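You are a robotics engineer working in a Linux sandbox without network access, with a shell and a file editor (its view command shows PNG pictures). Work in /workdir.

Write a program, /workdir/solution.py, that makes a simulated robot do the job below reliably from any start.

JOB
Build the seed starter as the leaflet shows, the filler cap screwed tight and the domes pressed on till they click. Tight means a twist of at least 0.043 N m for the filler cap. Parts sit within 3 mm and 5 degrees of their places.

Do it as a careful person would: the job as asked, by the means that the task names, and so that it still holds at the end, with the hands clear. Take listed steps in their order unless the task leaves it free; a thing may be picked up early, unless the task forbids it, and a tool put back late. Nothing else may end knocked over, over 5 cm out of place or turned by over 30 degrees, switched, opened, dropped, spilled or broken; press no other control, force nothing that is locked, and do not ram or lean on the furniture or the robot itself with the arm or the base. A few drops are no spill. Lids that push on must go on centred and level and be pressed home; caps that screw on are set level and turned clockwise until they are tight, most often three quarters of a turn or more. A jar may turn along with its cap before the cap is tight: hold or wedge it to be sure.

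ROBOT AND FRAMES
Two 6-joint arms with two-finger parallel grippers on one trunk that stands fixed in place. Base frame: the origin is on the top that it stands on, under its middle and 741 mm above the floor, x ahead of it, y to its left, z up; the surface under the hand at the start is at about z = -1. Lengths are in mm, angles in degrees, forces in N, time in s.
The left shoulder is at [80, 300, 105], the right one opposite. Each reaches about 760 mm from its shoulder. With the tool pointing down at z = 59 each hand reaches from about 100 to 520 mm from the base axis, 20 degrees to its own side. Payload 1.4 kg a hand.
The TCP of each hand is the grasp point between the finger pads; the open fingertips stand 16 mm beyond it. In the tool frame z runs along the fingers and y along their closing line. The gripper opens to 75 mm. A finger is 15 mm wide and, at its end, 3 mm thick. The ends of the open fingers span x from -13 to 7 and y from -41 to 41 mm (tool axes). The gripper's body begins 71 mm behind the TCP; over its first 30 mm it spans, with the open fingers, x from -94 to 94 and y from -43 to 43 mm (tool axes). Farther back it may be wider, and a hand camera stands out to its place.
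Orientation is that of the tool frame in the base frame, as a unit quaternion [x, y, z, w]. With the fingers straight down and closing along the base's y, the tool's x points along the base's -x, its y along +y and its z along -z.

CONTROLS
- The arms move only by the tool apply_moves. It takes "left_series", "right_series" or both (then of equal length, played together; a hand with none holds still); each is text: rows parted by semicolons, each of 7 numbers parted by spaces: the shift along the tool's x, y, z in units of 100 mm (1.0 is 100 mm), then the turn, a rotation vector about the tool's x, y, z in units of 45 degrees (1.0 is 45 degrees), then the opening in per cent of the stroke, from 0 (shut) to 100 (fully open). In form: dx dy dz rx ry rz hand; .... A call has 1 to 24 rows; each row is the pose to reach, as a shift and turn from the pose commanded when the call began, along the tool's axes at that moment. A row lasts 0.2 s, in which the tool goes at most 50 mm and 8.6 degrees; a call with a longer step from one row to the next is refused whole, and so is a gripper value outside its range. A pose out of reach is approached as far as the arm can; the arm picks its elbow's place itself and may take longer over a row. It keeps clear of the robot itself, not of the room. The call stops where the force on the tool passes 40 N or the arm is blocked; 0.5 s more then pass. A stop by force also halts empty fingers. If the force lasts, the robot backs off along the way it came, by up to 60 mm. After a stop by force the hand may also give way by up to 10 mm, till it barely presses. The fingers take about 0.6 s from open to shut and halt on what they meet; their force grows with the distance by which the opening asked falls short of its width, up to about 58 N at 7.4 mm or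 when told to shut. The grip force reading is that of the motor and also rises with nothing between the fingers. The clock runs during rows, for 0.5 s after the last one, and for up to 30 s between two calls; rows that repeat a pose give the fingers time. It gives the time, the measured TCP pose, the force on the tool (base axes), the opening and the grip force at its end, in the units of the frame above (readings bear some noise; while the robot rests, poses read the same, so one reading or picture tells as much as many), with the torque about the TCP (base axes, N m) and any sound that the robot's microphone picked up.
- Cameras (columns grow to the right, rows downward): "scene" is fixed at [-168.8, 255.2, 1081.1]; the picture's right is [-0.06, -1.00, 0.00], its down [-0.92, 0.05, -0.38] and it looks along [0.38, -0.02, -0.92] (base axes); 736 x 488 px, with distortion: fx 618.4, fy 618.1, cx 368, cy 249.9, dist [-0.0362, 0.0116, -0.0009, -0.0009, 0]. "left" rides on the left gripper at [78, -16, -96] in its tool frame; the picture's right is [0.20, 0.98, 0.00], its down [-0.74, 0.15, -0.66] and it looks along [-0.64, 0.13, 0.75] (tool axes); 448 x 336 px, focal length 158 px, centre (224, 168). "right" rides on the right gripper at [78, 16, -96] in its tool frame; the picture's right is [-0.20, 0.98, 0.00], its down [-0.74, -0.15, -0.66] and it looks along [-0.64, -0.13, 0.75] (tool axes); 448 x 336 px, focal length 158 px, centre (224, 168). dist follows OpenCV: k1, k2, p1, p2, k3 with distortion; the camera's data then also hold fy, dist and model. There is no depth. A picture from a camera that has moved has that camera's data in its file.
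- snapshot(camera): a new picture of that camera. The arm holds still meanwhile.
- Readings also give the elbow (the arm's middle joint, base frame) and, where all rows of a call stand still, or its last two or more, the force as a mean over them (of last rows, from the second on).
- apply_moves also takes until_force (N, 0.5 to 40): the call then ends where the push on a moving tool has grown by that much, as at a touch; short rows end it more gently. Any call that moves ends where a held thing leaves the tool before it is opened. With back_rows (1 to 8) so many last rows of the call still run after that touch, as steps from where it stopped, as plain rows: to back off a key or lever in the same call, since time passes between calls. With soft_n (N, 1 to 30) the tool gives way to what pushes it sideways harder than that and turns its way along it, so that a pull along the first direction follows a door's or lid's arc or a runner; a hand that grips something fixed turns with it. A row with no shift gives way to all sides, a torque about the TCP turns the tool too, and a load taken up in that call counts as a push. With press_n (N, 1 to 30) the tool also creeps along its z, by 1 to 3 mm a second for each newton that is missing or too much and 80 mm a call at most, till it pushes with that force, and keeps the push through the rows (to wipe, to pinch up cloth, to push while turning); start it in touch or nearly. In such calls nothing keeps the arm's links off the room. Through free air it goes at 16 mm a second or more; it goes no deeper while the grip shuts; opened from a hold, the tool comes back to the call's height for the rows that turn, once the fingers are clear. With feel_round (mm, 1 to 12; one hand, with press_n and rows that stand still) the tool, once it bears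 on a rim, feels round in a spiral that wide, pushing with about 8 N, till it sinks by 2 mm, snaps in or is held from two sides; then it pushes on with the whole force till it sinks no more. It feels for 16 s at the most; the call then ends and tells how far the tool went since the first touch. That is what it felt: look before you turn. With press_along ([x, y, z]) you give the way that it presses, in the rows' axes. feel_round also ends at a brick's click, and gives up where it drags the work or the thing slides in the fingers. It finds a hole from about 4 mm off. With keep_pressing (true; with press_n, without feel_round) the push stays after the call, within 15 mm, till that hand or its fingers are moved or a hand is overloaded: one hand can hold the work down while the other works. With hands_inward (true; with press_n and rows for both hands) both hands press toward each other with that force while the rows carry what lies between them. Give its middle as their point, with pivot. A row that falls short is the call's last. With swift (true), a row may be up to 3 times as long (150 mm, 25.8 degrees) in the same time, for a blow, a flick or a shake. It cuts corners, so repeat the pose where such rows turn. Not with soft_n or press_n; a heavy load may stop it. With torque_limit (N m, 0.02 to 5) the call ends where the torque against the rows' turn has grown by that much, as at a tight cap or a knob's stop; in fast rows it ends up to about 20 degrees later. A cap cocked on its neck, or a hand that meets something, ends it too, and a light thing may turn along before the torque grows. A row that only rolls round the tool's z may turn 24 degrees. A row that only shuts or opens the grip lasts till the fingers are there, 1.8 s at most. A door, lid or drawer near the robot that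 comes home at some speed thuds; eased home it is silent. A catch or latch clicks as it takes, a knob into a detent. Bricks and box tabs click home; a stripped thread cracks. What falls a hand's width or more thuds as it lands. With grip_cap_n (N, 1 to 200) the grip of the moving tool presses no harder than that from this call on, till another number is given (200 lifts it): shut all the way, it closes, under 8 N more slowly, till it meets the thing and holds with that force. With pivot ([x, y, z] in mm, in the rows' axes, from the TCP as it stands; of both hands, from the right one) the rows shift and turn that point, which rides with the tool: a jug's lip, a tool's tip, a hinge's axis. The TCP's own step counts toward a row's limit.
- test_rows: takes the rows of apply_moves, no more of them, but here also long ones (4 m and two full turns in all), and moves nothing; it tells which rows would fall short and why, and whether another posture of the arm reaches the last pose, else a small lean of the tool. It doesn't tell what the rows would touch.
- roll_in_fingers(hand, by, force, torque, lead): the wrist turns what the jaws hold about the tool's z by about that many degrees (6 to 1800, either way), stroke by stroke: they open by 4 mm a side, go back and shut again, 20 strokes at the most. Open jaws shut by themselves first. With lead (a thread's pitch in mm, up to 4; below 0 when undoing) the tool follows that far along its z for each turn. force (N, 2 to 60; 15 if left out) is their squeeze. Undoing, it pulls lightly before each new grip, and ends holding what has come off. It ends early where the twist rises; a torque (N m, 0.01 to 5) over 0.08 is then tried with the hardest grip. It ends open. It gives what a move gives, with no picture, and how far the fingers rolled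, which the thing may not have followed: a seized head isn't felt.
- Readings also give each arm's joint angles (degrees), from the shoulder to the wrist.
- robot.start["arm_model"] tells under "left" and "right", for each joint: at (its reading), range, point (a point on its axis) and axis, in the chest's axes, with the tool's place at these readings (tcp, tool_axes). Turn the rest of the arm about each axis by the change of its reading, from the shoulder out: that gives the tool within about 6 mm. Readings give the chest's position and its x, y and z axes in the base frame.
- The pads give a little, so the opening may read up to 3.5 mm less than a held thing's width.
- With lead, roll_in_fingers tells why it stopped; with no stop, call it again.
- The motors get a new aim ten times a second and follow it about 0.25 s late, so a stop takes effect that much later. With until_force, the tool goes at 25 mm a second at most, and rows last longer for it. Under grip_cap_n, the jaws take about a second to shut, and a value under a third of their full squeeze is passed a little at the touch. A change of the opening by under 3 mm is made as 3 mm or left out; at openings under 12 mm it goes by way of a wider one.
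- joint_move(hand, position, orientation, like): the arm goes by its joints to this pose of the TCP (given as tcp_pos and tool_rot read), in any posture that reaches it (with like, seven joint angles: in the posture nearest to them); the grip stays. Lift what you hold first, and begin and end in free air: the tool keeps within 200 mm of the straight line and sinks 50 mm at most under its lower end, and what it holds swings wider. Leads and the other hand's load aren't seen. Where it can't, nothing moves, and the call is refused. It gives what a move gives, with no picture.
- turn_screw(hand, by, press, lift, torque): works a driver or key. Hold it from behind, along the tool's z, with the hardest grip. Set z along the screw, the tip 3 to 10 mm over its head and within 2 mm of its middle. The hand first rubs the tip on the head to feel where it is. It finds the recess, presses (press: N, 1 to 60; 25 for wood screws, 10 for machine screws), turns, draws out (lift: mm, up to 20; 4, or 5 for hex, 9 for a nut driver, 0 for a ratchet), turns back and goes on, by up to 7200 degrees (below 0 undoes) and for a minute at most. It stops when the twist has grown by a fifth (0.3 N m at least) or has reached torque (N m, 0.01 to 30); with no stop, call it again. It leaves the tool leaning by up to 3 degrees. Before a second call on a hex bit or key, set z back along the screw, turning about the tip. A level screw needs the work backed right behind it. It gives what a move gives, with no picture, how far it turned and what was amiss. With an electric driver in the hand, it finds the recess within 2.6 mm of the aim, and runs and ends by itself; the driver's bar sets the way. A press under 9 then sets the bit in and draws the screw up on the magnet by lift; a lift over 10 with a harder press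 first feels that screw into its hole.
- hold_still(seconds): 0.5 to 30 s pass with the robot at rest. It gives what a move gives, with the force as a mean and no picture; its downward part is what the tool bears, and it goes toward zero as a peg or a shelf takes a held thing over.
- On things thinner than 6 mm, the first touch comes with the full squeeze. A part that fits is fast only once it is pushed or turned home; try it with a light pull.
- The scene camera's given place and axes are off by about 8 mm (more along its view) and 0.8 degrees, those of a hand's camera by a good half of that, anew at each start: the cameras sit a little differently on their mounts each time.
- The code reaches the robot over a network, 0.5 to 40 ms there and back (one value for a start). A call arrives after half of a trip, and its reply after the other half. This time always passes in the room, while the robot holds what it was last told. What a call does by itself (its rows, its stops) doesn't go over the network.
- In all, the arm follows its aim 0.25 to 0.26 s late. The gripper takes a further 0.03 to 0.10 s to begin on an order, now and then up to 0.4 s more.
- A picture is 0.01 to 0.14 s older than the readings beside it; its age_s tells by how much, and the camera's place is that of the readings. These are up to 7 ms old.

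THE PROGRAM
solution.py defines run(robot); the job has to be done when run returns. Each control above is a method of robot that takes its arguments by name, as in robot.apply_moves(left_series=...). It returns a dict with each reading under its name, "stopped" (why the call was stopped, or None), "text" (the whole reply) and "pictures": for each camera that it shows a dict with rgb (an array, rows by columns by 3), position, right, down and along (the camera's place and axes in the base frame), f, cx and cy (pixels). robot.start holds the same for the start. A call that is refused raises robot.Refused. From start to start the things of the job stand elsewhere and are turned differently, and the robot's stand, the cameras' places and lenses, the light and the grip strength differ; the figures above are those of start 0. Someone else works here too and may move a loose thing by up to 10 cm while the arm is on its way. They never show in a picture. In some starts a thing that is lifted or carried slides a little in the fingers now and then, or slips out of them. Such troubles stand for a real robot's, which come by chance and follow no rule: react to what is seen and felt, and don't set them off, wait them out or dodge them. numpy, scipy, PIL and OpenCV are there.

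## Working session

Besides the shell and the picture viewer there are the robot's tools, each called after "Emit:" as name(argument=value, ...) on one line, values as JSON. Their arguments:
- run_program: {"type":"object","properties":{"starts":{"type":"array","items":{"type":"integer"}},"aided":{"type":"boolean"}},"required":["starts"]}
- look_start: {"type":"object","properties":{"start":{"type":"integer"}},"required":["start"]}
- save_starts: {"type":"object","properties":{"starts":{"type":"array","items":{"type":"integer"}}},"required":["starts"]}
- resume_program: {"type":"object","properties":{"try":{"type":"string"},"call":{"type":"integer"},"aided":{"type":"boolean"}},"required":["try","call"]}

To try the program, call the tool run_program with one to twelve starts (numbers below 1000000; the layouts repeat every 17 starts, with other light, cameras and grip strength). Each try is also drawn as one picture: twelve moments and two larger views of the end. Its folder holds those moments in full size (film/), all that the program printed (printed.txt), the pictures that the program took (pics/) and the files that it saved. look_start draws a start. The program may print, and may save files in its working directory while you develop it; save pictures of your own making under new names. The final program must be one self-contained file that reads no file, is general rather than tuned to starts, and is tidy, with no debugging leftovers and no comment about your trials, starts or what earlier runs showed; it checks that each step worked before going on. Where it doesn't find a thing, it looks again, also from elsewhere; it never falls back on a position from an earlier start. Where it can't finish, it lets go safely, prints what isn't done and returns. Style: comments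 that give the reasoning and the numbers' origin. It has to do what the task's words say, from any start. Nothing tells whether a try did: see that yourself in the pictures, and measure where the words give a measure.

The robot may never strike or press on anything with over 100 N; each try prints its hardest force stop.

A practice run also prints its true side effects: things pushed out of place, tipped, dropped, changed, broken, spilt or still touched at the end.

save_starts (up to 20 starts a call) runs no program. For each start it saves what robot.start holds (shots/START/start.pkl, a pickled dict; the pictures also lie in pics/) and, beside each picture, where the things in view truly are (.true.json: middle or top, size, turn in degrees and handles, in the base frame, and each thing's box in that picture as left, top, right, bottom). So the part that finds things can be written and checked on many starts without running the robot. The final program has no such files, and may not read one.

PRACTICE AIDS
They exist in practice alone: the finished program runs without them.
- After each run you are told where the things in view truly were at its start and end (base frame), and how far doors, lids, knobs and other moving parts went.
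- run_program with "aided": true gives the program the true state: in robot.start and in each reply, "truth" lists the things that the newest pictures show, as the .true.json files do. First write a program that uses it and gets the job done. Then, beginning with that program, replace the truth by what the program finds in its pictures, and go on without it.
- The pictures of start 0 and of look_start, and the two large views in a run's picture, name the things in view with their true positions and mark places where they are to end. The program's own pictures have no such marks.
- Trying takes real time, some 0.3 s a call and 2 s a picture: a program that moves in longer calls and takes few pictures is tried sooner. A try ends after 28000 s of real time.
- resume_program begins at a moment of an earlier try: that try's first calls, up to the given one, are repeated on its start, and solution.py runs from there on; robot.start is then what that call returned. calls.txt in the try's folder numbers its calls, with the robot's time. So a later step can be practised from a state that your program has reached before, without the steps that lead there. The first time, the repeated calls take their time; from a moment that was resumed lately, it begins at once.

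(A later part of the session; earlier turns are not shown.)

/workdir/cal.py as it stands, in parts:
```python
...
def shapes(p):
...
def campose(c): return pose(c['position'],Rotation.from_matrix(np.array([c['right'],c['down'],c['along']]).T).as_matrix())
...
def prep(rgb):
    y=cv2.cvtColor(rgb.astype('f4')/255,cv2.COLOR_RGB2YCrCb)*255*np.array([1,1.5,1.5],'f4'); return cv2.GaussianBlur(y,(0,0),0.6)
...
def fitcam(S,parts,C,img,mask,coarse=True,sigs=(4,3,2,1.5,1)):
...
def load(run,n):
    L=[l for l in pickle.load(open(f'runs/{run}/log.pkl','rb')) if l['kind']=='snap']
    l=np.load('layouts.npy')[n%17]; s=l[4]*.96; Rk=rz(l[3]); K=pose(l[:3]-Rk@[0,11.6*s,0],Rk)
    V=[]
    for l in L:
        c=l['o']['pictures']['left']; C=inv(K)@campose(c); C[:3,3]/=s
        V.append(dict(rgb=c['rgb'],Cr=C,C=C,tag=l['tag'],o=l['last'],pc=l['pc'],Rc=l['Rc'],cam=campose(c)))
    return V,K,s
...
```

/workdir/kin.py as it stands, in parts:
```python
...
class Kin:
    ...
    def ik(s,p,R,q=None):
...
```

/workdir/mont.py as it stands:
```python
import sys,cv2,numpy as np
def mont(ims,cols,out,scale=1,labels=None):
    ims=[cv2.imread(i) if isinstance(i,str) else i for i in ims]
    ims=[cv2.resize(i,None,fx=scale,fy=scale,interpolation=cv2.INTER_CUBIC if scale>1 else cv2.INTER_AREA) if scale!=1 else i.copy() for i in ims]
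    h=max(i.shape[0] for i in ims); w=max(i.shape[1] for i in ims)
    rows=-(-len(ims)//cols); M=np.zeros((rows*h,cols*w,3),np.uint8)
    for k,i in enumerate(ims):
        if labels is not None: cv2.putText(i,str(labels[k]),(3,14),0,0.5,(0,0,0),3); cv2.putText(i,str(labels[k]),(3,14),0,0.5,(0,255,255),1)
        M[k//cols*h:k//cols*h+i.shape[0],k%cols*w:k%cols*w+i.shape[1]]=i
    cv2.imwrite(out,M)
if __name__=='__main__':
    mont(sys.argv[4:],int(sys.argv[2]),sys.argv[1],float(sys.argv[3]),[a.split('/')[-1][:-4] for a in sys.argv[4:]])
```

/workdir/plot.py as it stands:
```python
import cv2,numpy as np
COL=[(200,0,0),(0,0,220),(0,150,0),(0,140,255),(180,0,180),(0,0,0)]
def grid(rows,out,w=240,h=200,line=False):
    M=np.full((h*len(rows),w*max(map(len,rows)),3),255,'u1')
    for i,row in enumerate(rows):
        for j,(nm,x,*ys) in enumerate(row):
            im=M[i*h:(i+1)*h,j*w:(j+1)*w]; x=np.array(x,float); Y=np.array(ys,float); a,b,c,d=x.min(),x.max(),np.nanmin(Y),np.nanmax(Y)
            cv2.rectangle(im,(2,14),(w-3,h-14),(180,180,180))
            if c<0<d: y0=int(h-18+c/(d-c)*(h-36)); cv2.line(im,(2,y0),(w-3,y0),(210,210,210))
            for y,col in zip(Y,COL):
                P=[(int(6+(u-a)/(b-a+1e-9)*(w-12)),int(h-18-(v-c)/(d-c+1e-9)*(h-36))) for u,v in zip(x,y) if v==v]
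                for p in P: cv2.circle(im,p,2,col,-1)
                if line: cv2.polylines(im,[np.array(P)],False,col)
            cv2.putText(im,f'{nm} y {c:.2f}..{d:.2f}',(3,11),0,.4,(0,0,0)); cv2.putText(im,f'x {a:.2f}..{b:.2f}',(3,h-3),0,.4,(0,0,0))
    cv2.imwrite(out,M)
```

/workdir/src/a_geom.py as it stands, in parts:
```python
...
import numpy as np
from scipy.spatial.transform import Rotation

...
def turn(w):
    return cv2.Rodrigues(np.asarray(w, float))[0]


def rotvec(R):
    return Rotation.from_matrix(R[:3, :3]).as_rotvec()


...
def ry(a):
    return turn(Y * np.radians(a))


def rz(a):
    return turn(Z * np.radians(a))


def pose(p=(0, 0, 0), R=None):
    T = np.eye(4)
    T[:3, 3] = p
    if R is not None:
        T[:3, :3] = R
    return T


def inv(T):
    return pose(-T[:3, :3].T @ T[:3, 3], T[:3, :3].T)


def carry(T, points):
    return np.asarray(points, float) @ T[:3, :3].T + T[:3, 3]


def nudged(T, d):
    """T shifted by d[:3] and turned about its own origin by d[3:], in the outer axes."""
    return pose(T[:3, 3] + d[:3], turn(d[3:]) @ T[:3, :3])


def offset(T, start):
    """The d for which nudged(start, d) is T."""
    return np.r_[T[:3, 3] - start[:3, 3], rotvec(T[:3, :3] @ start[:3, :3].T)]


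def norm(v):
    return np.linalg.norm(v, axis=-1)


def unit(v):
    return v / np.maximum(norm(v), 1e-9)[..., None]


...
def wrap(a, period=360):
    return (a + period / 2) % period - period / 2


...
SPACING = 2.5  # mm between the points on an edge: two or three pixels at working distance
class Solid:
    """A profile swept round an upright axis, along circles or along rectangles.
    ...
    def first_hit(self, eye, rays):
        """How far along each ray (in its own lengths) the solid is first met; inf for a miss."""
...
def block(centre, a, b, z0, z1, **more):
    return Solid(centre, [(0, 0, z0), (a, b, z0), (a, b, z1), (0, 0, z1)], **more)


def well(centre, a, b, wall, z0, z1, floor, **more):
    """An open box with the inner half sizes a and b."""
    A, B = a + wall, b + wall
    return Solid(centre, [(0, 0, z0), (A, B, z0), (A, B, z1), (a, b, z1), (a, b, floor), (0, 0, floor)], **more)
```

View /workdir/v/a.png

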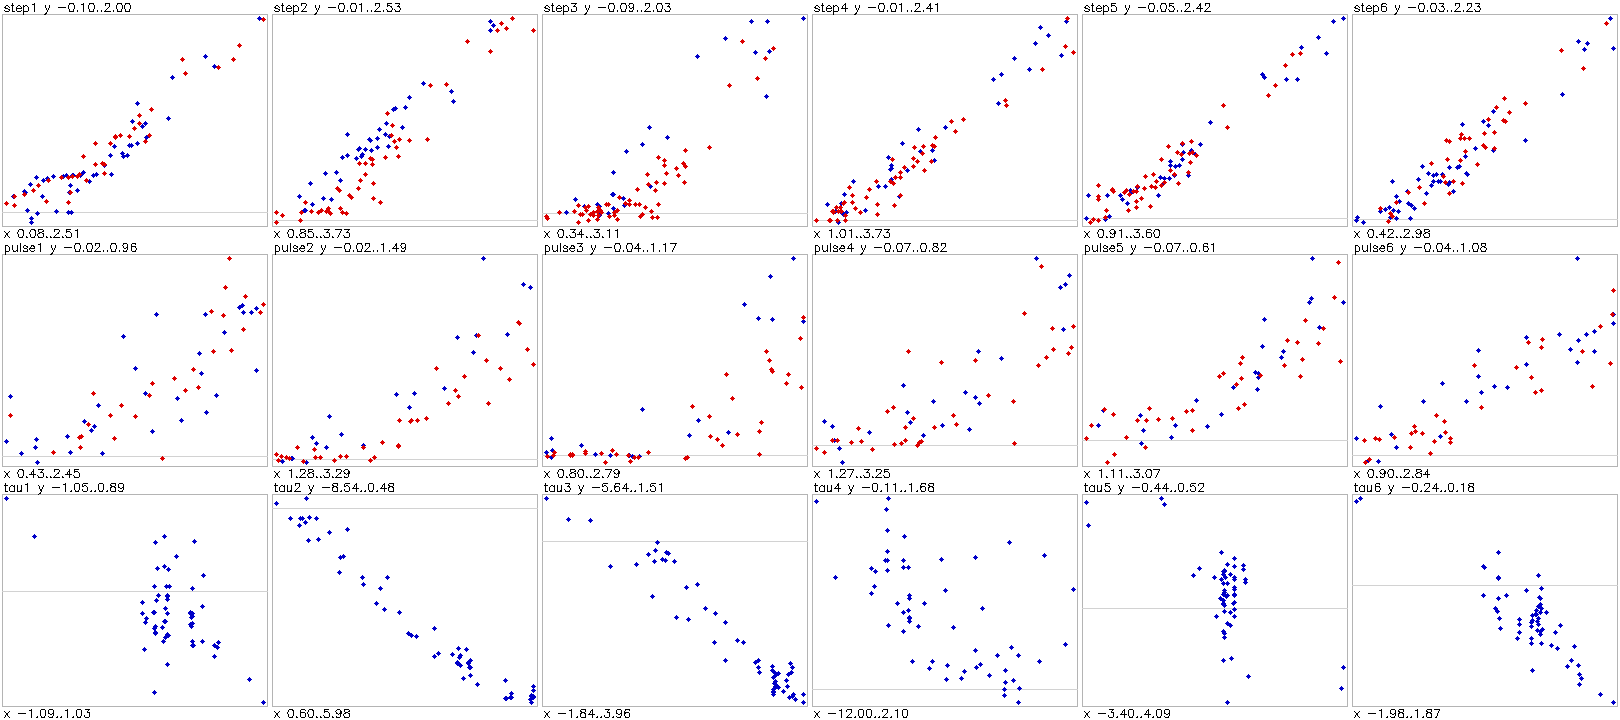

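```bash
cd /workdir; cat > t.py <<'E'
from cal import *
from kin import Kin
from plot import grid
V,KT,s=load('009_start4',4); p,parts=pickle.load(open('model.pkl','rb')); S=shapes(p); mask=cv2.dilate(np.load('mask2.npy'),np.ones((21,21)))
st=pickle.load(open(f'runs/009_start4/log.pkl','rb'))[0]['o']; K=Kin(st,'left')
T=[pose(v['o']['left_tcp_pos'],Rotation.from_quat(v['o']['left_tool_rot']).as_matrix()) for v in V]
E=[inv(t)@v['cam'] for t,v in zip(T,V)]; d=np.array([offset(e,E[0]) for e in E]); E0=nudged(E[0],np.mean(d,0)); print(np.round(E0,4).tolist(),d.std(0)*[1,1,1,57,57,57])
for n in range(6):
    s_=pickle.load(open(f'shots/{n}/start.pkl','rb')); k=Kin(s_,'left'); print(offset(inv(pose(k.tcp,k.R))@campose(s_['pictures']['left']),E0)*[1,1,1,57,57,57],offset(inv(pose(s_['left_tcp_pos'],Rotation.from_quat(s_['left_tool_rot']).as_matrix()))@campose(s_['pictures']['left']),E0)*[1,1,1,57,57,57])
for v in V: v['C'],v['sc']=fitcam(S,parts,v['Cr'],prep(v['rgb']),mask,sigs=(4,3,2,1.5,1,.7))
print(np.array([v['sc'] for v in V]))
Q=np.array([(2*(q:=np.array(v['o']['left_joint angles'])[K.idx])+K.ik(t[:3,3],t[:3,:3],q))/3 for v,t in zip(V,T)])
Qp=np.array([K.ik((v['cam']@inv(E0))[:3,3],(v['cam']@inv(E0))[:3,:3],q) for v,q in zip(V,Q)])
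Ct=[]
for v in V:
    C=v['C'].copy(); C[:3,3]*=s; Ct.append(KT@C@inv(E0))
DQ=np.array([K.ik(c[:3,3],c[:3,:3],q)-q for c,q in zip(Ct,Q)]); EQ=np.array([K.ik(v['pc'],v['Rc'],q)-q for v,q in zip(V,Q)])
grid([[(f'dq{j+1}',EQ[:,j],DQ[:,j]) for j in range(6)],[(f'pic-q{j+1}',EQ[:,j],(Qp-Q)[:,j]) for j in range(6)]],'v/a.png')
E
python3 t.py
```

```text
[[0.2028, -0.7387, -0.6428, 78.6008], [0.9792, 0.1529, 0.1332, -16.2186], [-0.0001, -0.6565, 0.7543, -97.3416], [0.0, 0.0, 0.0, 1.0]] [0.15 0.18 0.14 0.04 0.05 0.05]
[-0.07  0.17 -0.1   0.09  0.06  0.02] [ 0.13  0.   -0.    0.13  0.06 -0.  ]
[ 0.21  0.08 -0.19  0.   -0.01  0.05] [-0.1  -0.06 -0.16 -0.01  0.05  0.04]
[-0.1   0.24 -0.13  0.07 -0.06  0.02] [-0.11  0.04 -0.12  0.   -0.05  0.03]
[ 0.12 -0.3  -0.14 -0.03 -0.06 -0.07] [ 0.15  0.06  0.05  0.04 -0.07 -0.05]
[-0.13  0.    0.33  0.01 -0.03  0.  ] [-0.02  0.    0.13  0.05  0.03  0.02]
[ 0.09  0.01  0.06  0.02 -0.03  0.03] [-0.13  0.09 -0.14  0.01  0.04  0.03]
[0.73 0.73 0.72 0.75 0.74 0.75 0.74 0.75 0.71 0.72 0.73 0.74 0.76 0.75 0.74 0.73 0.73 0.72 0.73 0.72 0.76 0.76 0.74 0.73 0.75 0.74 0.74 0.75 0.75 0.75]
```

View /workdir/v/a.png

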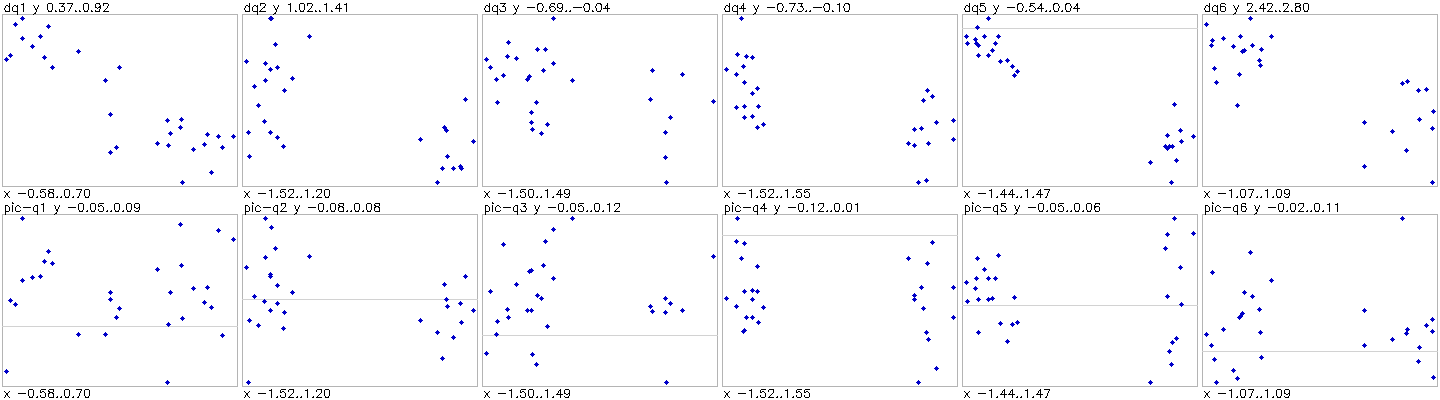

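```bash
cd /workdir; cat > src/b_kit.py <<'E'
# ---------------------------------------------------------------- the kit
# The shapes were measured from hand camera pictures, for a tank 250 mm long.
# All parts share one scale, which is measured at run time. Each part's origin
# is under its middle; x runs along the tank toward the filler neck, y toward
# the mast's socket.

HOLES = (-88.0, -26.0, 36.0)  # x of the deck's pod holes
NECK_X = 94.0
SOCKET = np.array([0.0, 66.8, 73.1])  # mouth of the tank's mast socket
BAY = np.array([88.1, 0.0, 13.0])  # mouth of the tank's pump bay
LAMP_SLEEVE = np.array([0.0, 37.7, 0.0])  # mouth of the lamp head's sleeve

SHAPES = {
    "board": [block((0, -55.2), 350.3, 150.1, -9, 0), block((251.2, -155.4), 96, 35, 0, 42.2),
              block((251.2, -60.4), 96, 25, 0, 20), well((-190.3, 45), 11.4, 7, 7.4, 0, 35.2, 0.5, mute=[4])],
    "tank": [well((0, 0), 119.5, 49.5, 5.5, 0, 75, 5, mute=[4]),
             well(BAY[:2], 18.8, 15.7, 3.9, 5, BAY[2], 5.1, mute=[1, 4]),
             well(SOCKET[:2], 10.5, 6.5, 5.1, 0, SOCKET[2], 5, mute=[4])],
    "pump": [block((0, 0), 17.3, 14.5, 0, 29.7), Solid((0, 0), [(0, 29.7), (6.4, 29.7), (6.4, 64), (0, 64)])],
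    "deck": [block((0, 0), 125, 55, 7.8, 12.2, holes=[(x, 19.3) for x in HOLES]),
             Solid((NECK_X, 0), [(0, 12.2), (12.5, 12.2), (12.5, 31), (11, 32.3), (8, 32.3), (8, 12.2)],
                   mute=[3, 5])]
            + [Solid((x, 0), [(20, 12.2), (19.3, 12.2), (19.3, 7.8), (20, 7.8)], mute=[0, 3]) for x in HOLES],
    "cap": [Solid((0, 0), [(0, 0), (17.1, 0), (17.1, 15), (0, 15)])],
    "basket": [Solid((0, 0), [(0, 0), (12, 0), (18, 40.2), (24.8, 40.2), (24.8, 43), (21, 43), (21, 54), (20, 55),
                              (15.8, 55), (10, 3), (0, 3)], mute=[7, 9])],
    "pellet": [Solid((0, 0), [(0, 0), (10.5, 0), (14.3, 58.2), (3, 58.2), (0, 58.2)])],
    "dome": [Solid((0, 0), [(0, 0), (24.4, 0), (24.4, 19.9), (20.8, 26.4), (12.1, 30.3), (0, 31)])],
    "mast": [block((0, 0), 9.7, 5.6, 0, 200)],
    "lamp": [block((0, -29.6), 100, 19.3, 0, 14.2), block((0, 8.5), 12.1, 20.8, 2, 13.9),
             block(LAMP_SLEEVE[:2], 14.3, 10.4, 0, 28)],
}

# Name, shape, rough colour (red, green, blue) and the spot (x, y, z, turn) at
# which the kit is laid out on its board. A spot only says where to look
# first: no part is touched before it has been seen.
PACKING = [
    ("tank", "tank", (105, 130, 108), (0, 0, 0, 0)),
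    ("pump", "pump", (50, 90, 150), (-190.3, -155.2, 0, 0)),
    ("deck", "deck", (200, 190, 170), (0, -143.5, 0, 0)),
    ("cap", "cap", (35, 60, 110), (-190.3, -65.2, 0, 0)),
    ("yellow basket", "basket", (160, 135, 30), (185, -155.6, 2, 0)),
    ("purple basket", "basket", (80, 40, 95), (251, -155.6, 2, 0)),
    ("orange basket", "basket", (180, 80, 25), (317, -155.6, 2, 0)),
    ("mast", "mast", (150, 140, 135), (-190.3, 45, 0, 0)),
    ("lamp", "lamp", (200, 190, 170), (-283.3, -54.9, 0, -90)),
]
PACKING += [(f"pellet {i + 1}", "pellet", (70, 48, 32), (185 + 66 * i, -60.5, 0, 0)) for i in range(3)]
PACKING += [(f"dome {i + 1}", "dome", (160, 165, 155), (185 + 66 * i, 34.7, 0, 0)) for i in range(3)]

# The turn after which a part looks the same again; 0 for the round ones.
SYMMETRY = {"board": 360, "tank": 360, "pump": 180, "deck": 360, "mast": 180, "lamp": 360,
            "cap": 0, "basket": 0, "pellet": 0, "dome": 0}

# ---------------------------------------------------------------- the hand

STROKE = 75.0
# The hand camera's rated place on the tool; its true place is found at run time.
MOUNT = pose((78.6, -16.2, -97.3), Rotation.from_matrix(
    [[0.2028, -0.7387, -0.6428], [0.9792, 0.1530, 0.1331], [0.0, -0.6565, 0.7543]]).as_matrix())
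# A finger's corners as tool x, distance outward from its pad, tool z, measured
# from pictures at several openings: back root, back of the tip, front of the
# tip (inside, outside), knee, outer root, inner root.
FINGER = np.array([[-69.25, 3.24, -58.08], [-9.67, 0, 10.72], [5.75, -0.11, 16.31], [5.75, 3.08, 16.31],
                   [7.57, 7.29, -13.36], [6.21, 24.16, -50.93], [7.82, 3.18, -59.03]])
# Its cross-sections from the tip back: z at the front and back, x at the front and back, inner and outer face.
FINGER_SECTIONS = [(16.3, 10.7, 5.8, -9.7, 0, 3.1), (-13.4, -13.4, 7.6, -30.5, 1.2, 7.3),
                   (-51, -51, 8, -63, 2.9, 24.2), (-70, -70, 8, -75, 3.3, 25.5)]


def finger_hulls(gap):
    """Corners of the convex pieces of both fingers, in tool axes."""
    cuts = [np.array([(x, gap / 2 + y, z) for x, z in ((xf, zf), (xb, zb)) for y in (y0, y1)])
            for zf, zb, xf, xb, y0, y1 in FINGER_SECTIONS]
    return [np.vstack(pair) * (1, side, 1) for pair in zip(cuts, cuts[1:]) for side in (-1, 1)]


def finger_outline(gap):
    """Points and tangents on the fingers' silhouettes, in tool axes."""
    rows = []
    for side in (-1, 1):
        corners = (FINGER + (0, gap / 2, 0)) * (1, side, 1)
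        sees_pad = gap > (15 if side > 0 else 40)
        edges = [(2, 3, 0, 2), (3, 4, 0, 10), (4, 5, 0, 20)]
        edges += [(0, 1, 0.25, 26), (1, 2, 0, 3)] if sees_pad else [(6, 2, 0.2, 20)] if 5 < gap < 25 else []
        for a, b, begin, n in edges:
            t = begin + (1 - begin) * (np.arange(n)[:, None] + 0.5) / n
            along = corners[b] - corners[a]
            rows.append(np.stack([corners[a] + t * along, unit(along) + 0 * t, 0 * t * along], 1))
    return np.concatenate(rows)


def lattice(low, high, step):
    """Points all over the surface of a box."""
    counts = np.maximum(2, np.ceil((np.array(high) - low) / step).astype(int) + 1)
    index = np.indices(counts).reshape(3, -1).T
    index = index[((index == 0) | (index == counts - 1)).any(1)]
    return low + index / (counts - 1) * (np.array(high) - low)


E
cat > src/c_arm.py <<'E'
# ---------------------------------------------------------------- the arm

class Trouble(Exception):
    """A step did not go as planned; the caller looks again and tries anew."""


class Slipped(Trouble):
    """The held part has left the fingers."""


JOINTS = [0, 1, 3, 4, 5, 6]  # the third of the seven readings is a fixed joint
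STIFFNESS = np.radians([80, 80, 80, 10, 10, 10])  # N m per degree, from pressing on the table
ROW_MM, ROW_DEGREES = 48.0, 8.3  # just under what one row may do


class Arm:
    """The left arm as its motors see it: kinematics, aims, readings and friction.

    A joint is a soft spring with dry friction. It stays put until its aim is
    a degree or so ahead and then trails it by about that much. This lag is
    learnt on the way and added to the aims.
    """

    def __init__(self, robot):
        self.robot = robot
        model = robot.start["arm_model"]["left"]
        chest = np.array(robot.start["chest position"])
        self.zero = np.array(model["at"])[JOINTS]
        self.limits = np.array(model["range"])[JOINTS]
        self.points = np.array(model["point"])[JOINTS] + chest
        self.axes = unit(np.array(model["axis"])[JOINTS])
        self.home = pose(model["tcp"] + chest, Rotation.from_matrix(np.array(model["tool_axes"]).T).as_matrix())
        self.lags = np.zeros((6, 2))  # per joint: bias, and friction beyond the usual
        self.lag_doubt = np.tile(np.diag([0.2, 0.3]) ** 2, (6, 1, 1))
        self.opening = STROKE
        self.sounds = []
        self.read(robot.start)
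        self.aim = self.q.copy()
        self.aim_known = False

    def frames(self, q):
        """The tool's pose, and a point and the axis of each joint."""
        R, t = np.eye(3), np.zeros(3)
        points, axes = np.empty((6, 3)), np.empty((6, 3))
        for i, angle in enumerate(np.radians(q - self.zero)):
            points[i], axes[i] = R @ self.points[i] + t, R @ self.axes[i]
            R = R @ turn(self.axes[i] * angle)
            t = points[i] - R @ self.points[i]
        return pose(t, R) @ self.home, points, axes

    def tool(self, q):
        return self.frames(q)[0]

    def jacobian(self, q, point=(0, 0, 0)):
        """Shift and turn of a point of the tool for one degree of each joint."""
        T, points, axes = self.frames(q)
        return np.radians(np.vstack([np.cross(axes, carry(T, point) - points).T, axes.T]))

    def solve(self, T, seed=None):
        """Joint angles for a tool pose, elbow up; None if there are none."""
        if seed is None:
            bearing = np.degrees(np.arctan2(*(T[:2, 3] - self.points[0, :2])[::-1]))
            heading = np.degrees(np.arctan2(-T[0, 1], T[1, 1]))
            seed = [-bearing, 10, 100, 55, 90, wrap(heading - bearing)]
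        q = np.array(seed, float)
        weights = np.array([1, 1, 1, 200, 200, 200.0])
        for _ in range(40):
            miss = offset(T, self.tool(q)) * weights
            if norm(miss) < 0.005:
                return q
            J = self.jacobian(q) * weights[:, None]
            step = np.linalg.solve(J.T @ J + 1e-3 * np.eye(6), J.T @ miss)
            q += step * min(1, 25 / np.abs(step).max())
        return None

    def room(self, q):
        """Degrees to the nearest joint limit."""
        return -np.inf if q is None else min((q - self.limits[:, 0]).min(), (self.limits[:, 1] - q).min())

    def gravity(self, q):
        """Torque of the arm's weight on each joint, from rough link masses."""
        T, P, axes = self.frames(q)
        masses = np.array([0, 1.4, 1.0, 0.45, 0.4, 0.8])
        centres = np.array([P[0], (P[1] + P[2]) / 2, (P[2] + P[3]) / 2, (P[3] + P[4]) / 2, P[5],
                            carry(T, (-30, -2, -100))])
        moments = np.cumsum((masses[:, None] * centres)[::-1], 0)[::-1] - np.cumsum(masses[::-1])[::-1, None] * P
        return 9.81e-3 * (np.cross(moments, -Z) * axes).sum(1)

    def lag(self, q, way):
        """How far the aims must lead for the joints to slide the given ways (-1 to 1)."""
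        usual = np.array([0.5, 0.3 + 0.14 * abs(self.gravity(q)[1]), 1.15, 1.3, 1.2, 0.9])
        return self.lags[:, 0] + way * (usual + self.lags[:, 1])

    def learn_lag(self, before, way):
        """Kalman update of the lags from a free move whose joints last slid the given ways."""
        surprise = self.aim - self.q - self.lag(self.q, way)
        self.lag_doubt += np.diag([0.03, 0.02]) ** 2 * (1 + np.abs(self.q - before).max() / 3)
        for j in np.flatnonzero((np.abs(way) == 1) & (np.abs(self.q - before) > 0.35) & (np.abs(surprise) < 1.2)):
            h = np.array([1, way[j]])
            gain = self.lag_doubt[j] @ h / (h @ self.lag_doubt[j] @ h + 0.18 ** 2)
            self.lags[j] += gain * surprise[j]
            self.lag_doubt[j] -= np.outer(gain, h @ self.lag_doubt[j])

    def read(self, reply):
        angles = np.array(reply["left_joint angles"])[JOINTS]
        T = pose(reply["left_tcp_pos"], Rotation.from_quat(reply["left_tool_rot"]).as_matrix())
        # Angles and pose are rounded separately, so together they tell a little more.
        weights = np.array([0.2, 0.2, 0.2, 40, 40, 40])
        J = self.jacobian(angles) * weights[:, None]
        self.q = angles + np.linalg.solve(J.T @ J + np.eye(6), J.T @ (offset(T, self.tool(angles)) * weights))
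        self.gap = reply["left_finger_gap"]
        self.force = np.array(reply["left_force"])
        self.moment = np.array(reply["left_moment"])
        self.reply = reply
        self.sounds += [line for line in reply["text"].splitlines() if "sound" in line or "heard" in line]

    def retake(self, q):
        """Rows count from the commanded pose, which a stop changes. Only joint_move sets it outright."""
        T = self.tool(q)
        try:
            self.read(self.robot.joint_move(hand="left", position=T[:3, 3].tolist(), like=np.insert(q, 2, 0).tolist(),
                                            orientation=Rotation.from_matrix(T[:3, :3]).as_quat().tolist()))
        except self.robot.Refused:
            self.aim = self.q.copy()
            return
        self.aim = q.copy()
        self.aim_known = not self.reply["stopped"]

    def series(self, aims):
        back = inv(self.tool(self.aim))
        rows = [(*(T[:3, 3] / 100), *(np.degrees(rotvec(T)) / 45), 100 * self.opening / STROKE)
                for T in (back @ self.tool(q) for q in aims)]
        return "; ".join(" ".join(f"{v:.6f}" for v in row) for row in rows)

    def send(self, aims, **options):
        """Run through the aims, one a row, with more rows put in where a step is too long."""
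        rows = [self.aim]
        for q in np.clip(aims, self.limits[:, 0] + 0.3, self.limits[:, 1] - 0.3):
            last = rows[-1]
            d = offset(self.tool(q), self.tool(last))
            n = int(max(norm(d[:3]) / ROW_MM, np.degrees(norm(d[3:])) / ROW_DEGREES)) + 1
            rows += [last + (q - last) * (i + 1) / n for i in range(n)]
        for first in range(1, len(rows), 24):
            some = rows[first:first + 24]
            reply = self.robot.apply_moves(left_series=self.series(some), **options)
            self.read(reply)
            self.aim = some[-1]
            why = reply["stopped"] or next((key for key in reply if "out of reach" in key), None)
            if why:
                self.aim, self.aim_known = self.q.copy(), False
                raise Trouble(f"the move was cut short: {why}")


E
cat > src/d_see.py <<'E'
# ---------------------------------------------------------------- pictures

COLOUR_BINS = (48, 48, 10)


def colour_bins(rgb):
    """Histogram cell of each colour: two hue axes and a coarse brightness, as the exposure varies."""
    r, g, b = np.moveaxis(np.asarray(rgb, np.float32), -1, 0)
    total = r + g + b + 24
    cell = [((r - g) / total + 0.35) / 0.02, ((b - (r + g) / 2) / total + 0.5) / 0.022, np.log2(total / 24) / 0.5]
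    return np.ravel_multi_index([c.astype(int) for c in cell], COLOUR_BINS, mode="clip")


class View:
    """One hand camera picture, ready for finding edges and colours in it."""

    def __init__(self, picture):
        self.rgb = np.ascontiguousarray(picture["rgb"], np.uint8)
        self.f = picture["f"]
        self.centre = np.array([picture["cx"], picture["cy"]]) - 0.5
        self.size = np.array(self.rgb.shape[1::-1])
        # Hue counts for more than brightness, so that shadows make weaker edges than parts do.
        ycc = cv2.cvtColor(self.rgb.astype(np.float32), cv2.COLOR_RGB2YCrCb) * np.float32([1, 1.5, 1.5])
        self.image = cv2.GaussianBlur(ycc, (0, 0), 0.6)
        self.colours = colour_bins(cv2.GaussianBlur(self.rgb, (0, 0), 0.8))
        self.camera = self.hidden = self._edge_maps = None

    def project(self, points):
        """Pixels and depths of world points."""
        Q = (points - self.camera[:3, 3]) @ self.camera[:3, :3]
        return Q[..., :2] / np.maximum(Q[..., 2:], 1e-3) * self.f + self.centre, Q[..., 2]

    def rays(self, pixels):
        return np.c_[(pixels - self.centre) / self.f, np.ones(len(pixels))] @ self.camera[:3, :3].T

    def index(self, pixels):
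        cell = np.clip(pixels + 0.5, 0, self.size - 1).astype(int)
        return cell[..., 1], cell[..., 0]

    def shows(self, points):
        pixels, depth = self.project(points)
        return (depth > 15) & ~self.hidden[self.index(pixels)]

    def across(self, edges):
        """For edge points: the pixel, the direction across the edge (outward on a
        silhouette), the pixels moved that way per mm of each axis, and a weight."""
        pixels, depth = self.project(edges[:, 0])
        along = (self.project(edges[:, 0] + 0.1 * edges[:, 1])[0] - pixels) * 10
        normal = unit(np.c_[along[:, 1], -along[:, 0]])
        slope = np.c_[normal * self.f, -(normal * (pixels - self.centre)).sum(1)] / depth[:, None]
        slope = slope @ self.camera[:3, :3].T
        side = np.where((slope * edges[:, 2]).sum(1) < 0, -1, 1)[:, None]
        return pixels, normal * side, slope * side, np.minimum(norm(along) * SPACING / 3, 1)

    def steps(self, pixels, normal, reach):
        """Where the picture changes across each edge point: offsets in pixels and strengths of 0 to 1."""
        s = np.arange(-reach - 1, reach + 1.1, 0.5)
        profile = 0
        for k in (-1, 0, 1):
            at = (pixels + k * normal[:, ::-1] * (-1, 1))[:, None] + s[:, None] * normal[:, None]
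            profile = profile + cv2.remap(self.image, at.astype(np.float32), None, cv2.INTER_CUBIC,
                                          borderMode=cv2.BORDER_REPLICATE) / 3
        change = norm(profile[:, 2:] - profile[:, :-2])
        a, b, c = change[:, :-2], change[:, 1:-1], change[:, 2:]
        peak = (b > a) & (b >= c)
        offsets = s[2:-2] + 0.25 * (a - c) / np.minimum(a - 2 * b + c, -1e-6) * peak
        # A step counts less if it is as faint as the grain, or the halo of a stronger one beside it.
        return offsets, peak * b * b / (b * b + 16) * b / (maximum_filter1d(b, 11, axis=1) + 1e-6)

    def edge_maps(self):
        """Edge strength for eight directions, sharp and blurred, less its mean in the surroundings."""
        if self._edge_maps is None:
            gx, gy = cv2.Sobel(self.image, cv2.CV_32F, 1, 0) / 8, cv2.Sobel(self.image, cv2.CV_32F, 0, 1) / 8
            slopes = [norm(gx * np.cos(a) + gy * np.sin(a)).astype(np.float32) for a in np.arange(8) * np.pi / 8]
            strong = [np.maximum(slopes[k] - 1.5 * slopes[(k + 4) % 8], 0) for k in range(8)]
            strong = [g / (g + 5) for g in strong]
            self._edge_maps = np.array([[gain * (cv2.GaussianBlur(g, (0, 0), blur) - 0.7 * cv2.GaussianBlur(g, (0, 0), 5))
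                                         for g in strong] for blur, gain in ((0.7, 1.5), (2, 2.5))])
        return self._edge_maps


def nearest_step(offsets, strengths, expected, width):
    """The step that best agrees with the expected offset, and how well."""
    merit = strengths * np.exp(-0.5 * ((offsets - expected[:, None]) / np.reshape(width, (-1, 1))) ** 2)
    best = np.arange(len(merit)), merit.argmax(1)
    return offsets[best], merit[best]


class Palette:
    """A part's colours under this start's light, learnt from the pictures."""

    def __init__(self, rough):
        guess = np.zeros(COLOUR_BINS)
        guess.flat[colour_bins(rough)] = 30
        self.guess = gaussian_filter(guess, (2.2, 2.5, 1.3))
        self.own = np.zeros(COLOUR_BINS)
        self.other = np.zeros(COLOUR_BINS)

    @staticmethod
    def count(cells):
        return np.bincount(cells.ravel(), minlength=np.prod(COLOUR_BINS)).reshape(COLOUR_BINS).astype(float)

    def likeness(self, view):
        """For each pixel, from 0 to 1, how much likelier its colour is on the part than off it."""
        own = self.guess + gaussian_filter(self.own, (0.7, 0.7, 0.8))
        other = gaussian_filter(self.other + self.count(view.colours[::6, ::6]), (0.7, 0.7, 0.8))
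        own, other = own / own.sum(), other / other.sum()
        return (own / (own + 2 * other + 1e-5)).astype(np.float32).ravel()[view.colours]


# ---------------------------------------------------------------- what is where

def spread(shift, twist, pivot=(0, 0, 0), axes=np.eye(3)):
    """Covariance of a pose that may be off by shift (mm) and by twist (degrees) about the pivot."""
    lever = np.eye(6)
    lever[:3, 3:] = np.cross(np.eye(3), pivot)
    root = lever @ np.kron(np.eye(2), axes) * np.r_[shift * np.ones(3), np.radians(twist) * np.ones(3)]
    return root @ root.T


class Part:
    """A rigid thing, placed in the axes of what carries it: another part, the hand or (None) the room."""

    def __init__(self, name, kind, palette, parent, place, slot):
        self.name, self.kind, self.palette = name, kind, palette
        self.solids = SHAPES[kind]
        self.box = np.array([np.min([s.box[0] for s in self.solids], 0), np.max([s.box[1] for s in self.solids], 0)])
        self.parent, self.place = parent, place
        self.slot = slice(slot, slot + 6)
        self.lost = False
        # From the last picture: how many of its edge points should show, and
        # the shares of them and of its area that look right.
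        self.shown = self.edge_match = self.colour_match = 0.0

    @property
    def seen(self):
        return self.shown >= 10 and self.edge_match > 0.45 and self.colour_match > 0.35

    def chain(self):
        """The part and those that carry it."""
        return [self] + (self.parent.chain() if isinstance(self.parent, Part) else [])

    @property
    def in_hand(self):
        return self.chain()[-1].parent == HAND


HAND = "hand"
# Places in the estimate: the camera on its mount; five rows of joint errors
# (zero, flex under the motor's torque, play, sag under the arm's weight, and a
# rest that fades as the arm moves on); the stand's height and lean; the scale.
CAMERA, JOINT_ERRORS, STAND, SCALE = slice(0, 6), slice(6, 36), slice(36, 42), 42
FADING = slice(30, 36)


class World:
    """One Kalman estimate of the arm's errors and of every part's pose.

    The world's z = 0 is the board's top. Each picture is matched with the
    edges that the shapes should show in it, the fingers' included, so the
    camera, the fingers and the parts all come out in the same axes.
    """

    def __init__(self, arm):
        self.arm = arm
        self.random = np.random.default_rng(0)
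        self.board = Part("board", "board", Palette((130, 90, 55)), None, pose(), SCALE + 1)
        self.parts = {"board": self.board}
        palettes = {}
        for name, kind, colour, spot in PACKING:
            self.parts[name] = Part(name, kind, palettes.setdefault(colour, Palette(colour)), self.board,
                                    pose(spot[:3], rz(spot[3])), SCALE + 1 + 6 * len(self.parts))
        big = np.array([1, 1, 1, 0, 0, 0.0])
        wrist = 1 - big
        self.errors = np.r_[np.zeros(12), -0.04 * big - 0.5 * wrist, -0.12, 0, 0, -0.04 * np.ones(3), np.zeros(18), 0.97]
        sigma = np.r_[4, 4, 4, np.radians([0.6] * 3), 0.01, 1.5, 1.5, 2.5, 2.5, 4, 0.03 * big + 0.25 * wrist,
                      0.07, 0.01, 0.01, 0.07 * np.ones(3), 0.03 * big + 0.3 * wrist, 0.07 * big + 0.12 * wrist,
                      0.01, 0.01, 8, np.radians([0.6, 0.6, 0.001]), 0.04]
        self.errors[STAND][2] = -6  # the board is 9 mm thick and the table a little below the base
        self.fading = sigma[FADING] ** 2
        self.doubt = np.diag(np.r_[sigma ** 2, np.ones(6 * len(self.parts))])
        for part in self.parts.values():
            self.put(part, part.parent, part.place, spread((1, 1, 0.1), (0.1, 0.1, 0.7)))
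        self.put(self.parts["mast"], self.board, self.parts["mast"].place, spread((1, 1, 0.1), 2))
        self.last_q = arm.q.copy()
        self.view = None

    @property
    def scale(self):
        return self.errors[SCALE]

    def error_terms(self, q, lead):
        """What the five rows of joint errors are multiplied by, with the aims leading by lead."""
        weight = self.arm.gravity(q)
        motor = STIFFNESS * lead - weight
        return np.array([np.ones(6), motor, np.tanh(motor / [0.3, 0.3, 0.3, 0.1, 0.1, 0.1]), weight, np.ones(6)])

    def joint_error(self, q, lead):
        return (self.errors[JOINT_ERRORS].reshape(5, 6) * self.error_terms(q, lead)).sum(0)

    def joints(self):
        """The true joint angles."""
        return self.arm.q + self.joint_error(self.arm.q, self.arm.aim - self.arm.q)

    def stand(self):
        foot = pose(self.arm.points[0])
        return nudged(foot, self.errors[STAND]) @ inv(foot)

    def tool(self):
        return self.stand() @ self.arm.tool(self.joints())

    def where(self, part):
        if part is None:
            return pose()
        return self.tool() if part == HAND else self.where(part.parent) @ part.place

    def spot(self, part, point):
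        """The pose of a point of a part's shape."""
        return self.where(part) @ pose(np.array(point) * self.scale)

    def put(self, part, parent, place, doubt):
        """Take a part to be at this place of a (new) parent, forgetting what was known of it."""
        part.parent, part.place, part.lost = parent, place, False
        self.doubt[part.slot] = self.doubt[:, part.slot] = 0
        self.doubt[part.slot, part.slot] = doubt

    def loosen(self, part, doubt):
        self.doubt[part.slot, part.slot] += doubt

    def shift(self, d):
        grown = 1 + d[SCALE] / self.scale
        self.errors += d[:SCALE + 1]
        for part in self.parts.values():
            if isinstance(part.parent, Part):
                part.place = pose(part.place[:3, 3] * grown, part.place[:3, :3])
            part.place = nudged(part.place, d[part.slot])

    def layout(self):
        """The pose of each part whose place is known."""
        poses = {None: pose(), HAND: self.tool()}
        for part in sorted(self.parts.values(), key=lambda p: len(p.chain())):
            if not part.lost and part.parent in poses:
                poses[part] = poses[part.parent] @ part.place
        return {part: T for part, T in poses.items() if isinstance(part, Part)}

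    # ---- what a picture should show

    def aim_view(self):
        """Set the picture's camera pose, and mask the gripper and the picture's rim."""
        view, tool = self.view, self.tool()
        view.camera = tool @ nudged(MOUNT, self.errors[CAMERA])
        mask = np.ones(view.size[::-1], np.uint8)
        mask[2:-2, 2:-2] = 0
        for hull in finger_hulls(self.arm.gap) + [lattice((-90, -48, -150), (10, 48, -65), 200)]:
            cv2.fillConvexPoly(mask, cv2.convexHull(view.project(carry(tool, hull))[0].round().astype(np.int32)), 1)
        view.hidden = cv2.dilate(mask, np.ones((5, 5), np.uint8)) > 0

    def hits(self, rays, layout):
        """For each part, how far along each ray from the camera it is met."""
        eye = self.view.camera[:3, 3]
        found = np.full((max(len(layout), 1), len(rays)), np.inf)
        for k, (part, T) in enumerate(layout.items()):
            e, d = carry(inv(T), eye) / self.scale, rays @ T[:3, :3] / self.scale
            middle, reach = part.box.mean(0) - e, norm(part.box[1] - part.box[0]) / 2
            near = norm(np.cross(unit(d), middle)) < reach
            if near.any():
                found[k, near] = np.min([s.first_hit(e, d[near]) for s in part.solids], 0)
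        return found

    def outline(self, part, T):
        eye = carry(inv(T), self.view.camera[:3, 3]) / self.scale
        edges = np.concatenate([s.outline(eye) for s in part.solids])
        if part.kind == "dome":  # smooth: only its silhouette makes an edge
            edges = edges[norm(edges[:, 2]) > 0]
        edges = edges @ T[:3, :3].T
        edges[:, 0] = edges[:, 0] * self.scale + T[:3, 3]
        return edges

    def unhidden(self, points, layout):
        rays = points - self.view.camera[:3, 3]
        return (1 - self.hits(rays, layout).min(0)) * norm(rays) < 0.7

    def expected_edges(self, layout):
        """All edge points that should show, and the number of the part that each is on."""
        edges = [self.outline(part, T) for part, T in layout.items()]
        owner = np.repeat(np.arange(len(edges)), [len(e) for e in edges])
        edges = np.concatenate(edges)
        keep = np.flatnonzero(self.view.shows(edges[:, 0]))
        keep = keep[self.unhidden(edges[keep, 0], layout)]
        tool = self.tool()
        fingers = finger_outline(self.arm.gap) @ tool[:3, :3].T
        fingers[:, 0] += tool[:3, 3]
        fingers = fingers[self.unhidden(fingers[:, 0], layout)]
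        return np.vstack([edges[keep], fingers]), np.r_[owner[keep], np.full(len(fingers), len(layout))]

    def sensitivity(self, points, slope, owner, layout):
        """How many pixels each edge point moves across its edge with each number of the estimate."""
        def about(origin, R=np.eye(3), rows=slice(None)):
            return np.c_[slope[rows] @ R, np.cross(points[rows] - origin, slope[rows]) @ R]

        tool, stand = self.tool(), self.stand()
        J = np.zeros((len(points), len(self.doubt)))
        J[:, CAMERA] = -about(self.view.camera[:3, 3], tool[:3, :3])
        in_room = np.array([not part.in_hand for part in layout] + [False])[owner, None]
        per_joint = -about(tool[:3, 3], stand[:3, :3]) @ self.arm.jacobian(self.joints()) * in_room
        J[:, JOINT_ERRORS] = np.tile(per_joint, 5) * self.error_terms(self.arm.q, self.arm.aim - self.arm.q).ravel()
        J[:, STAND] = -about(carry(stand, self.arm.points[0])) * in_room
        for k, part in enumerate(layout):
            rows = owner == k
            for link in part.chain():
                T = layout[link]
                J[rows, link.slot] = about(T[:3, 3], T[:3, :3] @ link.place[:3, :3].T, rows)
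            J[rows, SCALE] = (slope[rows] * (points[rows] - T[:3, 3])).sum(1) / self.scale
        return J

    # ---- learning from a picture

    def snap(self):
        """Take a picture; what may have changed since the last one becomes less certain."""
        picture = self.arm.robot.snapshot(camera="left")["pictures"]["left"]
        self.view = View(picture)
        keep = 0.9 * np.exp(-np.abs(self.arm.q - self.last_q).max() / 15)
        self.last_q = self.arm.q.copy()
        self.errors[FADING] *= keep
        self.doubt[FADING] *= keep
        self.doubt[:, FADING] *= keep
        self.doubt[FADING, FADING] += np.diag(self.fading * (1 - keep ** 2))
        self.doubt[CAMERA, CAMERA] += spread(0.03, 0.01)
        for part in self.parts.values():
            self.loosen(part, spread((0.15, 0.15, 0.03), (0.01, 0.01, 0.05)))
        self.aim_view()

    def match_colours(self, layout):
        """Rate how much of each part's area has its colour; returns the pixels' colours and owners."""
        view = self.view
        pixels = np.argwhere(~view.hidden[1::3, 1::3])[:, ::-1] * 3 + 1
        depth = self.hits(view.rays(pixels), layout)
        owner = np.where(np.isfinite(depth.min(0)), depth.argmin(0), -1)
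        likeness = {}
        for k, part in enumerate(layout):
            part.colour_match = 0.0
            if (owner == k).any():
                if part.palette not in likeness:
                    likeness[part.palette] = part.palette.likeness(view)
                part.colour_match = likeness[part.palette][view.index(pixels[owner == k])].mean()
        return view.colours[view.index(pixels)], owner

    def absorb(self, widths=(2.0, 1.0), trust_colours=True):
        """Fit the estimate to the picture's edges, looking for them in ever narrower bands."""
        view = self.view
        units = np.sqrt(np.diag(self.doubt))
        prior = np.linalg.inv(self.doubt / np.outer(units, units))
        moved = np.zeros(len(units))
        self.match_colours(self.layout())
        for width in widths:
            layout = self.layout()
            edges, owner = self.expected_edges(layout)
            pixels, normal, slope, weight = view.across(edges)
            offsets, strengths = view.steps(pixels, normal, int(2 * width + 2.5))
            J = self.sensitivity(edges[:, 0], slope, owner, layout) * units
            shown = np.bincount(owner, weight, len(layout) + 1)
            # A part that is not where it was must not drag the rest along.
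            usable = np.array([p.colour_match > 0.25 or p is self.board or not trust_colours for p in layout] + [True])
            d = np.zeros(len(units))
            for narrowing in (1, 1, 0.85, 0.7, 0.7):
                found, merit = nearest_step(offsets, strengths, J @ d, width * narrowing)
                match = np.bincount(owner, merit * weight, len(shown)) / (shown + 1e-6)
                # Errors along one part's edges go together, so many points tell little more than a few dozen.
                trust = usable * np.clip((match - 0.25) / 0.25, 0, 1) / (0.25 * width ** 2 * (1 + shown / 40))
                weighted = J.T * (merit * weight * trust[owner])
                information = prior + weighted @ J
                d = np.linalg.solve(information, weighted @ found - prior @ moved)
            moved += d
            self.shift(d * units)
            self.aim_view()
        self.doubt = np.linalg.inv(information) * np.outer(units, units)
        self.doubt = (self.doubt + self.doubt.T) / 2
        merit = nearest_step(offsets, strengths, J @ d, 1.0)[1]
        match = np.bincount(owner, merit * weight, len(shown)) / (shown + 1e-6)
        for part in self.parts.values():
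            part.shown = 0.0
        for k, part in enumerate(layout):
            part.shown, part.edge_match = shown[k], match[k]
        self.learn_colours(trust_colours)
        return (match[:-1] @ shown[:-1]) / (shown[:-1].sum() + 1e-6)

    def learn_colours(self, trust_colours):
        layout = self.layout()
        colours, owner = self.match_colours(layout)
        for palette in {part.palette for part in layout}:
            mine = [(k, p) for k, p in enumerate(layout) if p.palette is palette]
            sure = [k for k, p in mine if p.shown > 12 and p.edge_match > 0.6
                    and (p.colour_match > 0.35 or not trust_colours or not palette.own.any())]
            palette.own += palette.count(colours[np.isin(owner, sure)])
            if sure:
                palette.other += palette.count(colours[~np.isin(owner, [k for k, _ in mine])])

    # ---- searching a picture

    def search(self, group, T, doubt, tries=150, rounds=6):
        """The pose near T, within the doubt (world axes), at which the first part of the group and
        what it carries best fit the picture. Returns a score of up to about 1.5 and the pose."""
        view, layout = self.view, self.layout()
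        back = inv(self.where(group[0]))
        layout.update({part: T @ back @ self.where(part) for part in group})
        edges = [self.outline(part, layout[part]) for part in group]
        owner = np.repeat(np.arange(len(group)), [len(e) for e in edges])
        edges = np.concatenate(edges)
        pixels, depth = view.project(edges[:, 0])
        keep = np.flatnonzero((depth > 15) & (np.abs(pixels - view.centre) < view.centre + 20).all(1))
        keep = keep[::len(keep) // (250 * min(len(group), 4)) + 1]
        keep = keep[self.unhidden(edges[keep, 0], layout)]
        if len(keep) < 8:
            return 0.0, T
        edges, owner = edges[keep], owner[keep]
        _, normal, _, weight = view.across(edges)
        direction = np.round(np.arctan2(normal[:, 1], normal[:, 0]) * 8 / np.pi).astype(int) % 8
        rim = norm(edges[:, 2]) > 0
        likeness = np.array([view.likeness(part.palette) for part in group])
        arms = edges[:, 0] - T[:3, 3]
        values, vectors = np.linalg.eigh(doubt)
        root = vectors * np.sqrt(np.maximum(values, 0))

        def score(draws, blurred):
            d = draws @ root.T
            points = arms @ Rotation.from_rotvec(d[:, 3:]).as_matrix().transpose(0, 2, 1) + (T[:3, 3] + d[:, None, :3])
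            at = view.project(points)[0]
            inside, outside = (likeness[(owner, *view.index(at + s * (2 + 2 * blurred) * normal))] for s in (-1, 1))
            fit = view.edge_maps()[(int(blurred), direction, *view.index(at))]
            fit = fit + np.where(rim, inside - 0.7 * outside, 0.25 * (inside + outside))
            counted = weight * ~view.hidden[view.index(at)]
            return (fit * counted).sum(1) / (0.8 * counted.sum(1) + 0.2 * weight.sum()) - 0.004 * (draws ** 2).sum(1)

        draws = self.random.normal(size=(tries, 6))
        draws[0] = 0
        for k in range(rounds):
            best = draws[np.argsort(-score(draws, k < rounds / 2))[:12]]
            a, b = self.random.integers(12, size=(2, 108))
            draws = np.vstack([best, np.repeat(best, 9, 0) + 0.5 * (best[a] - best[b]) * self.random.random((108, 1))
                               + self.random.normal(size=(108, 6)) * 0.25 * 0.65 ** k])
        scores = score(draws, False)
        return scores.max(), nudged(T, root @ draws[scores.argmax()])


E
python3 - <<'E'
s=open('/workdir/src/d_see.py').read()
s=s.replace("""        self.camera = self.hidden = self._edge_maps = None
""","""        self.camera = self.hidden = self._edge_maps = None
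        self._likeness = {}

    def likeness(self, palette):
        if palette not in self._likeness:
            self._likeness[palette] = palette.likeness(self.colours)
        return self._likeness[palette]
""")
s=s.replace("def likeness(self, view):","def likeness(self, colours):").replace("self.count(view.colours[::6, ::6])","self.count(colours[::6, ::6])").replace(".ravel()[view.colours]",".ravel()[colours]")
s=s.replace("""        likeness = {}
        for k, part in enumerate(layout):
            part.colour_match = 0.0
            if (owner == k).any():
                if part.palette not in likeness:
                    likeness[part.palette] = part.palette.likeness(view)
                part.colour_match = likeness[part.palette][view.index(pixels[owner == k])].mean()
""","""        for k, part in enumerate(layout):
            area = pixels[owner == k]
            part.colour_match = view.likeness(part.palette)[view.index(area)].mean() if len(area) else 0.0
""")
open('/workdir/src/d_see.py','w').write(s)
s=open('/workdir/src/a_geom.py').read()
s=s.replace("from scipy.spatial","from scipy.ndimage import gaussian_filter, maximum_filter1d\nfrom scipy.spatial")
open('/workdir/src/a_geom.py','w').write(s)
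E
cat > ex/e7.py <<'E'
import pickle
DOWN=np.diag([-1.,1,-1])
def run(robot):
    a=Arm(robot); out=[robot.start]
    a.retake(a.solve(pose((380,292,135),DOWN)))
    for p,h,t in [((250,340,160),0,0),((250,340,160),50,0),((250,340,160),-50,0),((290,300,190),0,20)]:
        q=a.solve(pose(p,rz(h)@ry(-t)@DOWN)); print(q.round())
        a.send([q]*3); out.append((a.aim,a.reply,robot.snapshot(camera='left')))
    pickle.dump(out,open('log.pkl','wb'))
E
cat src/[a-d]*.py ex/e7.py > solution.py
```

```text
(no output)
```

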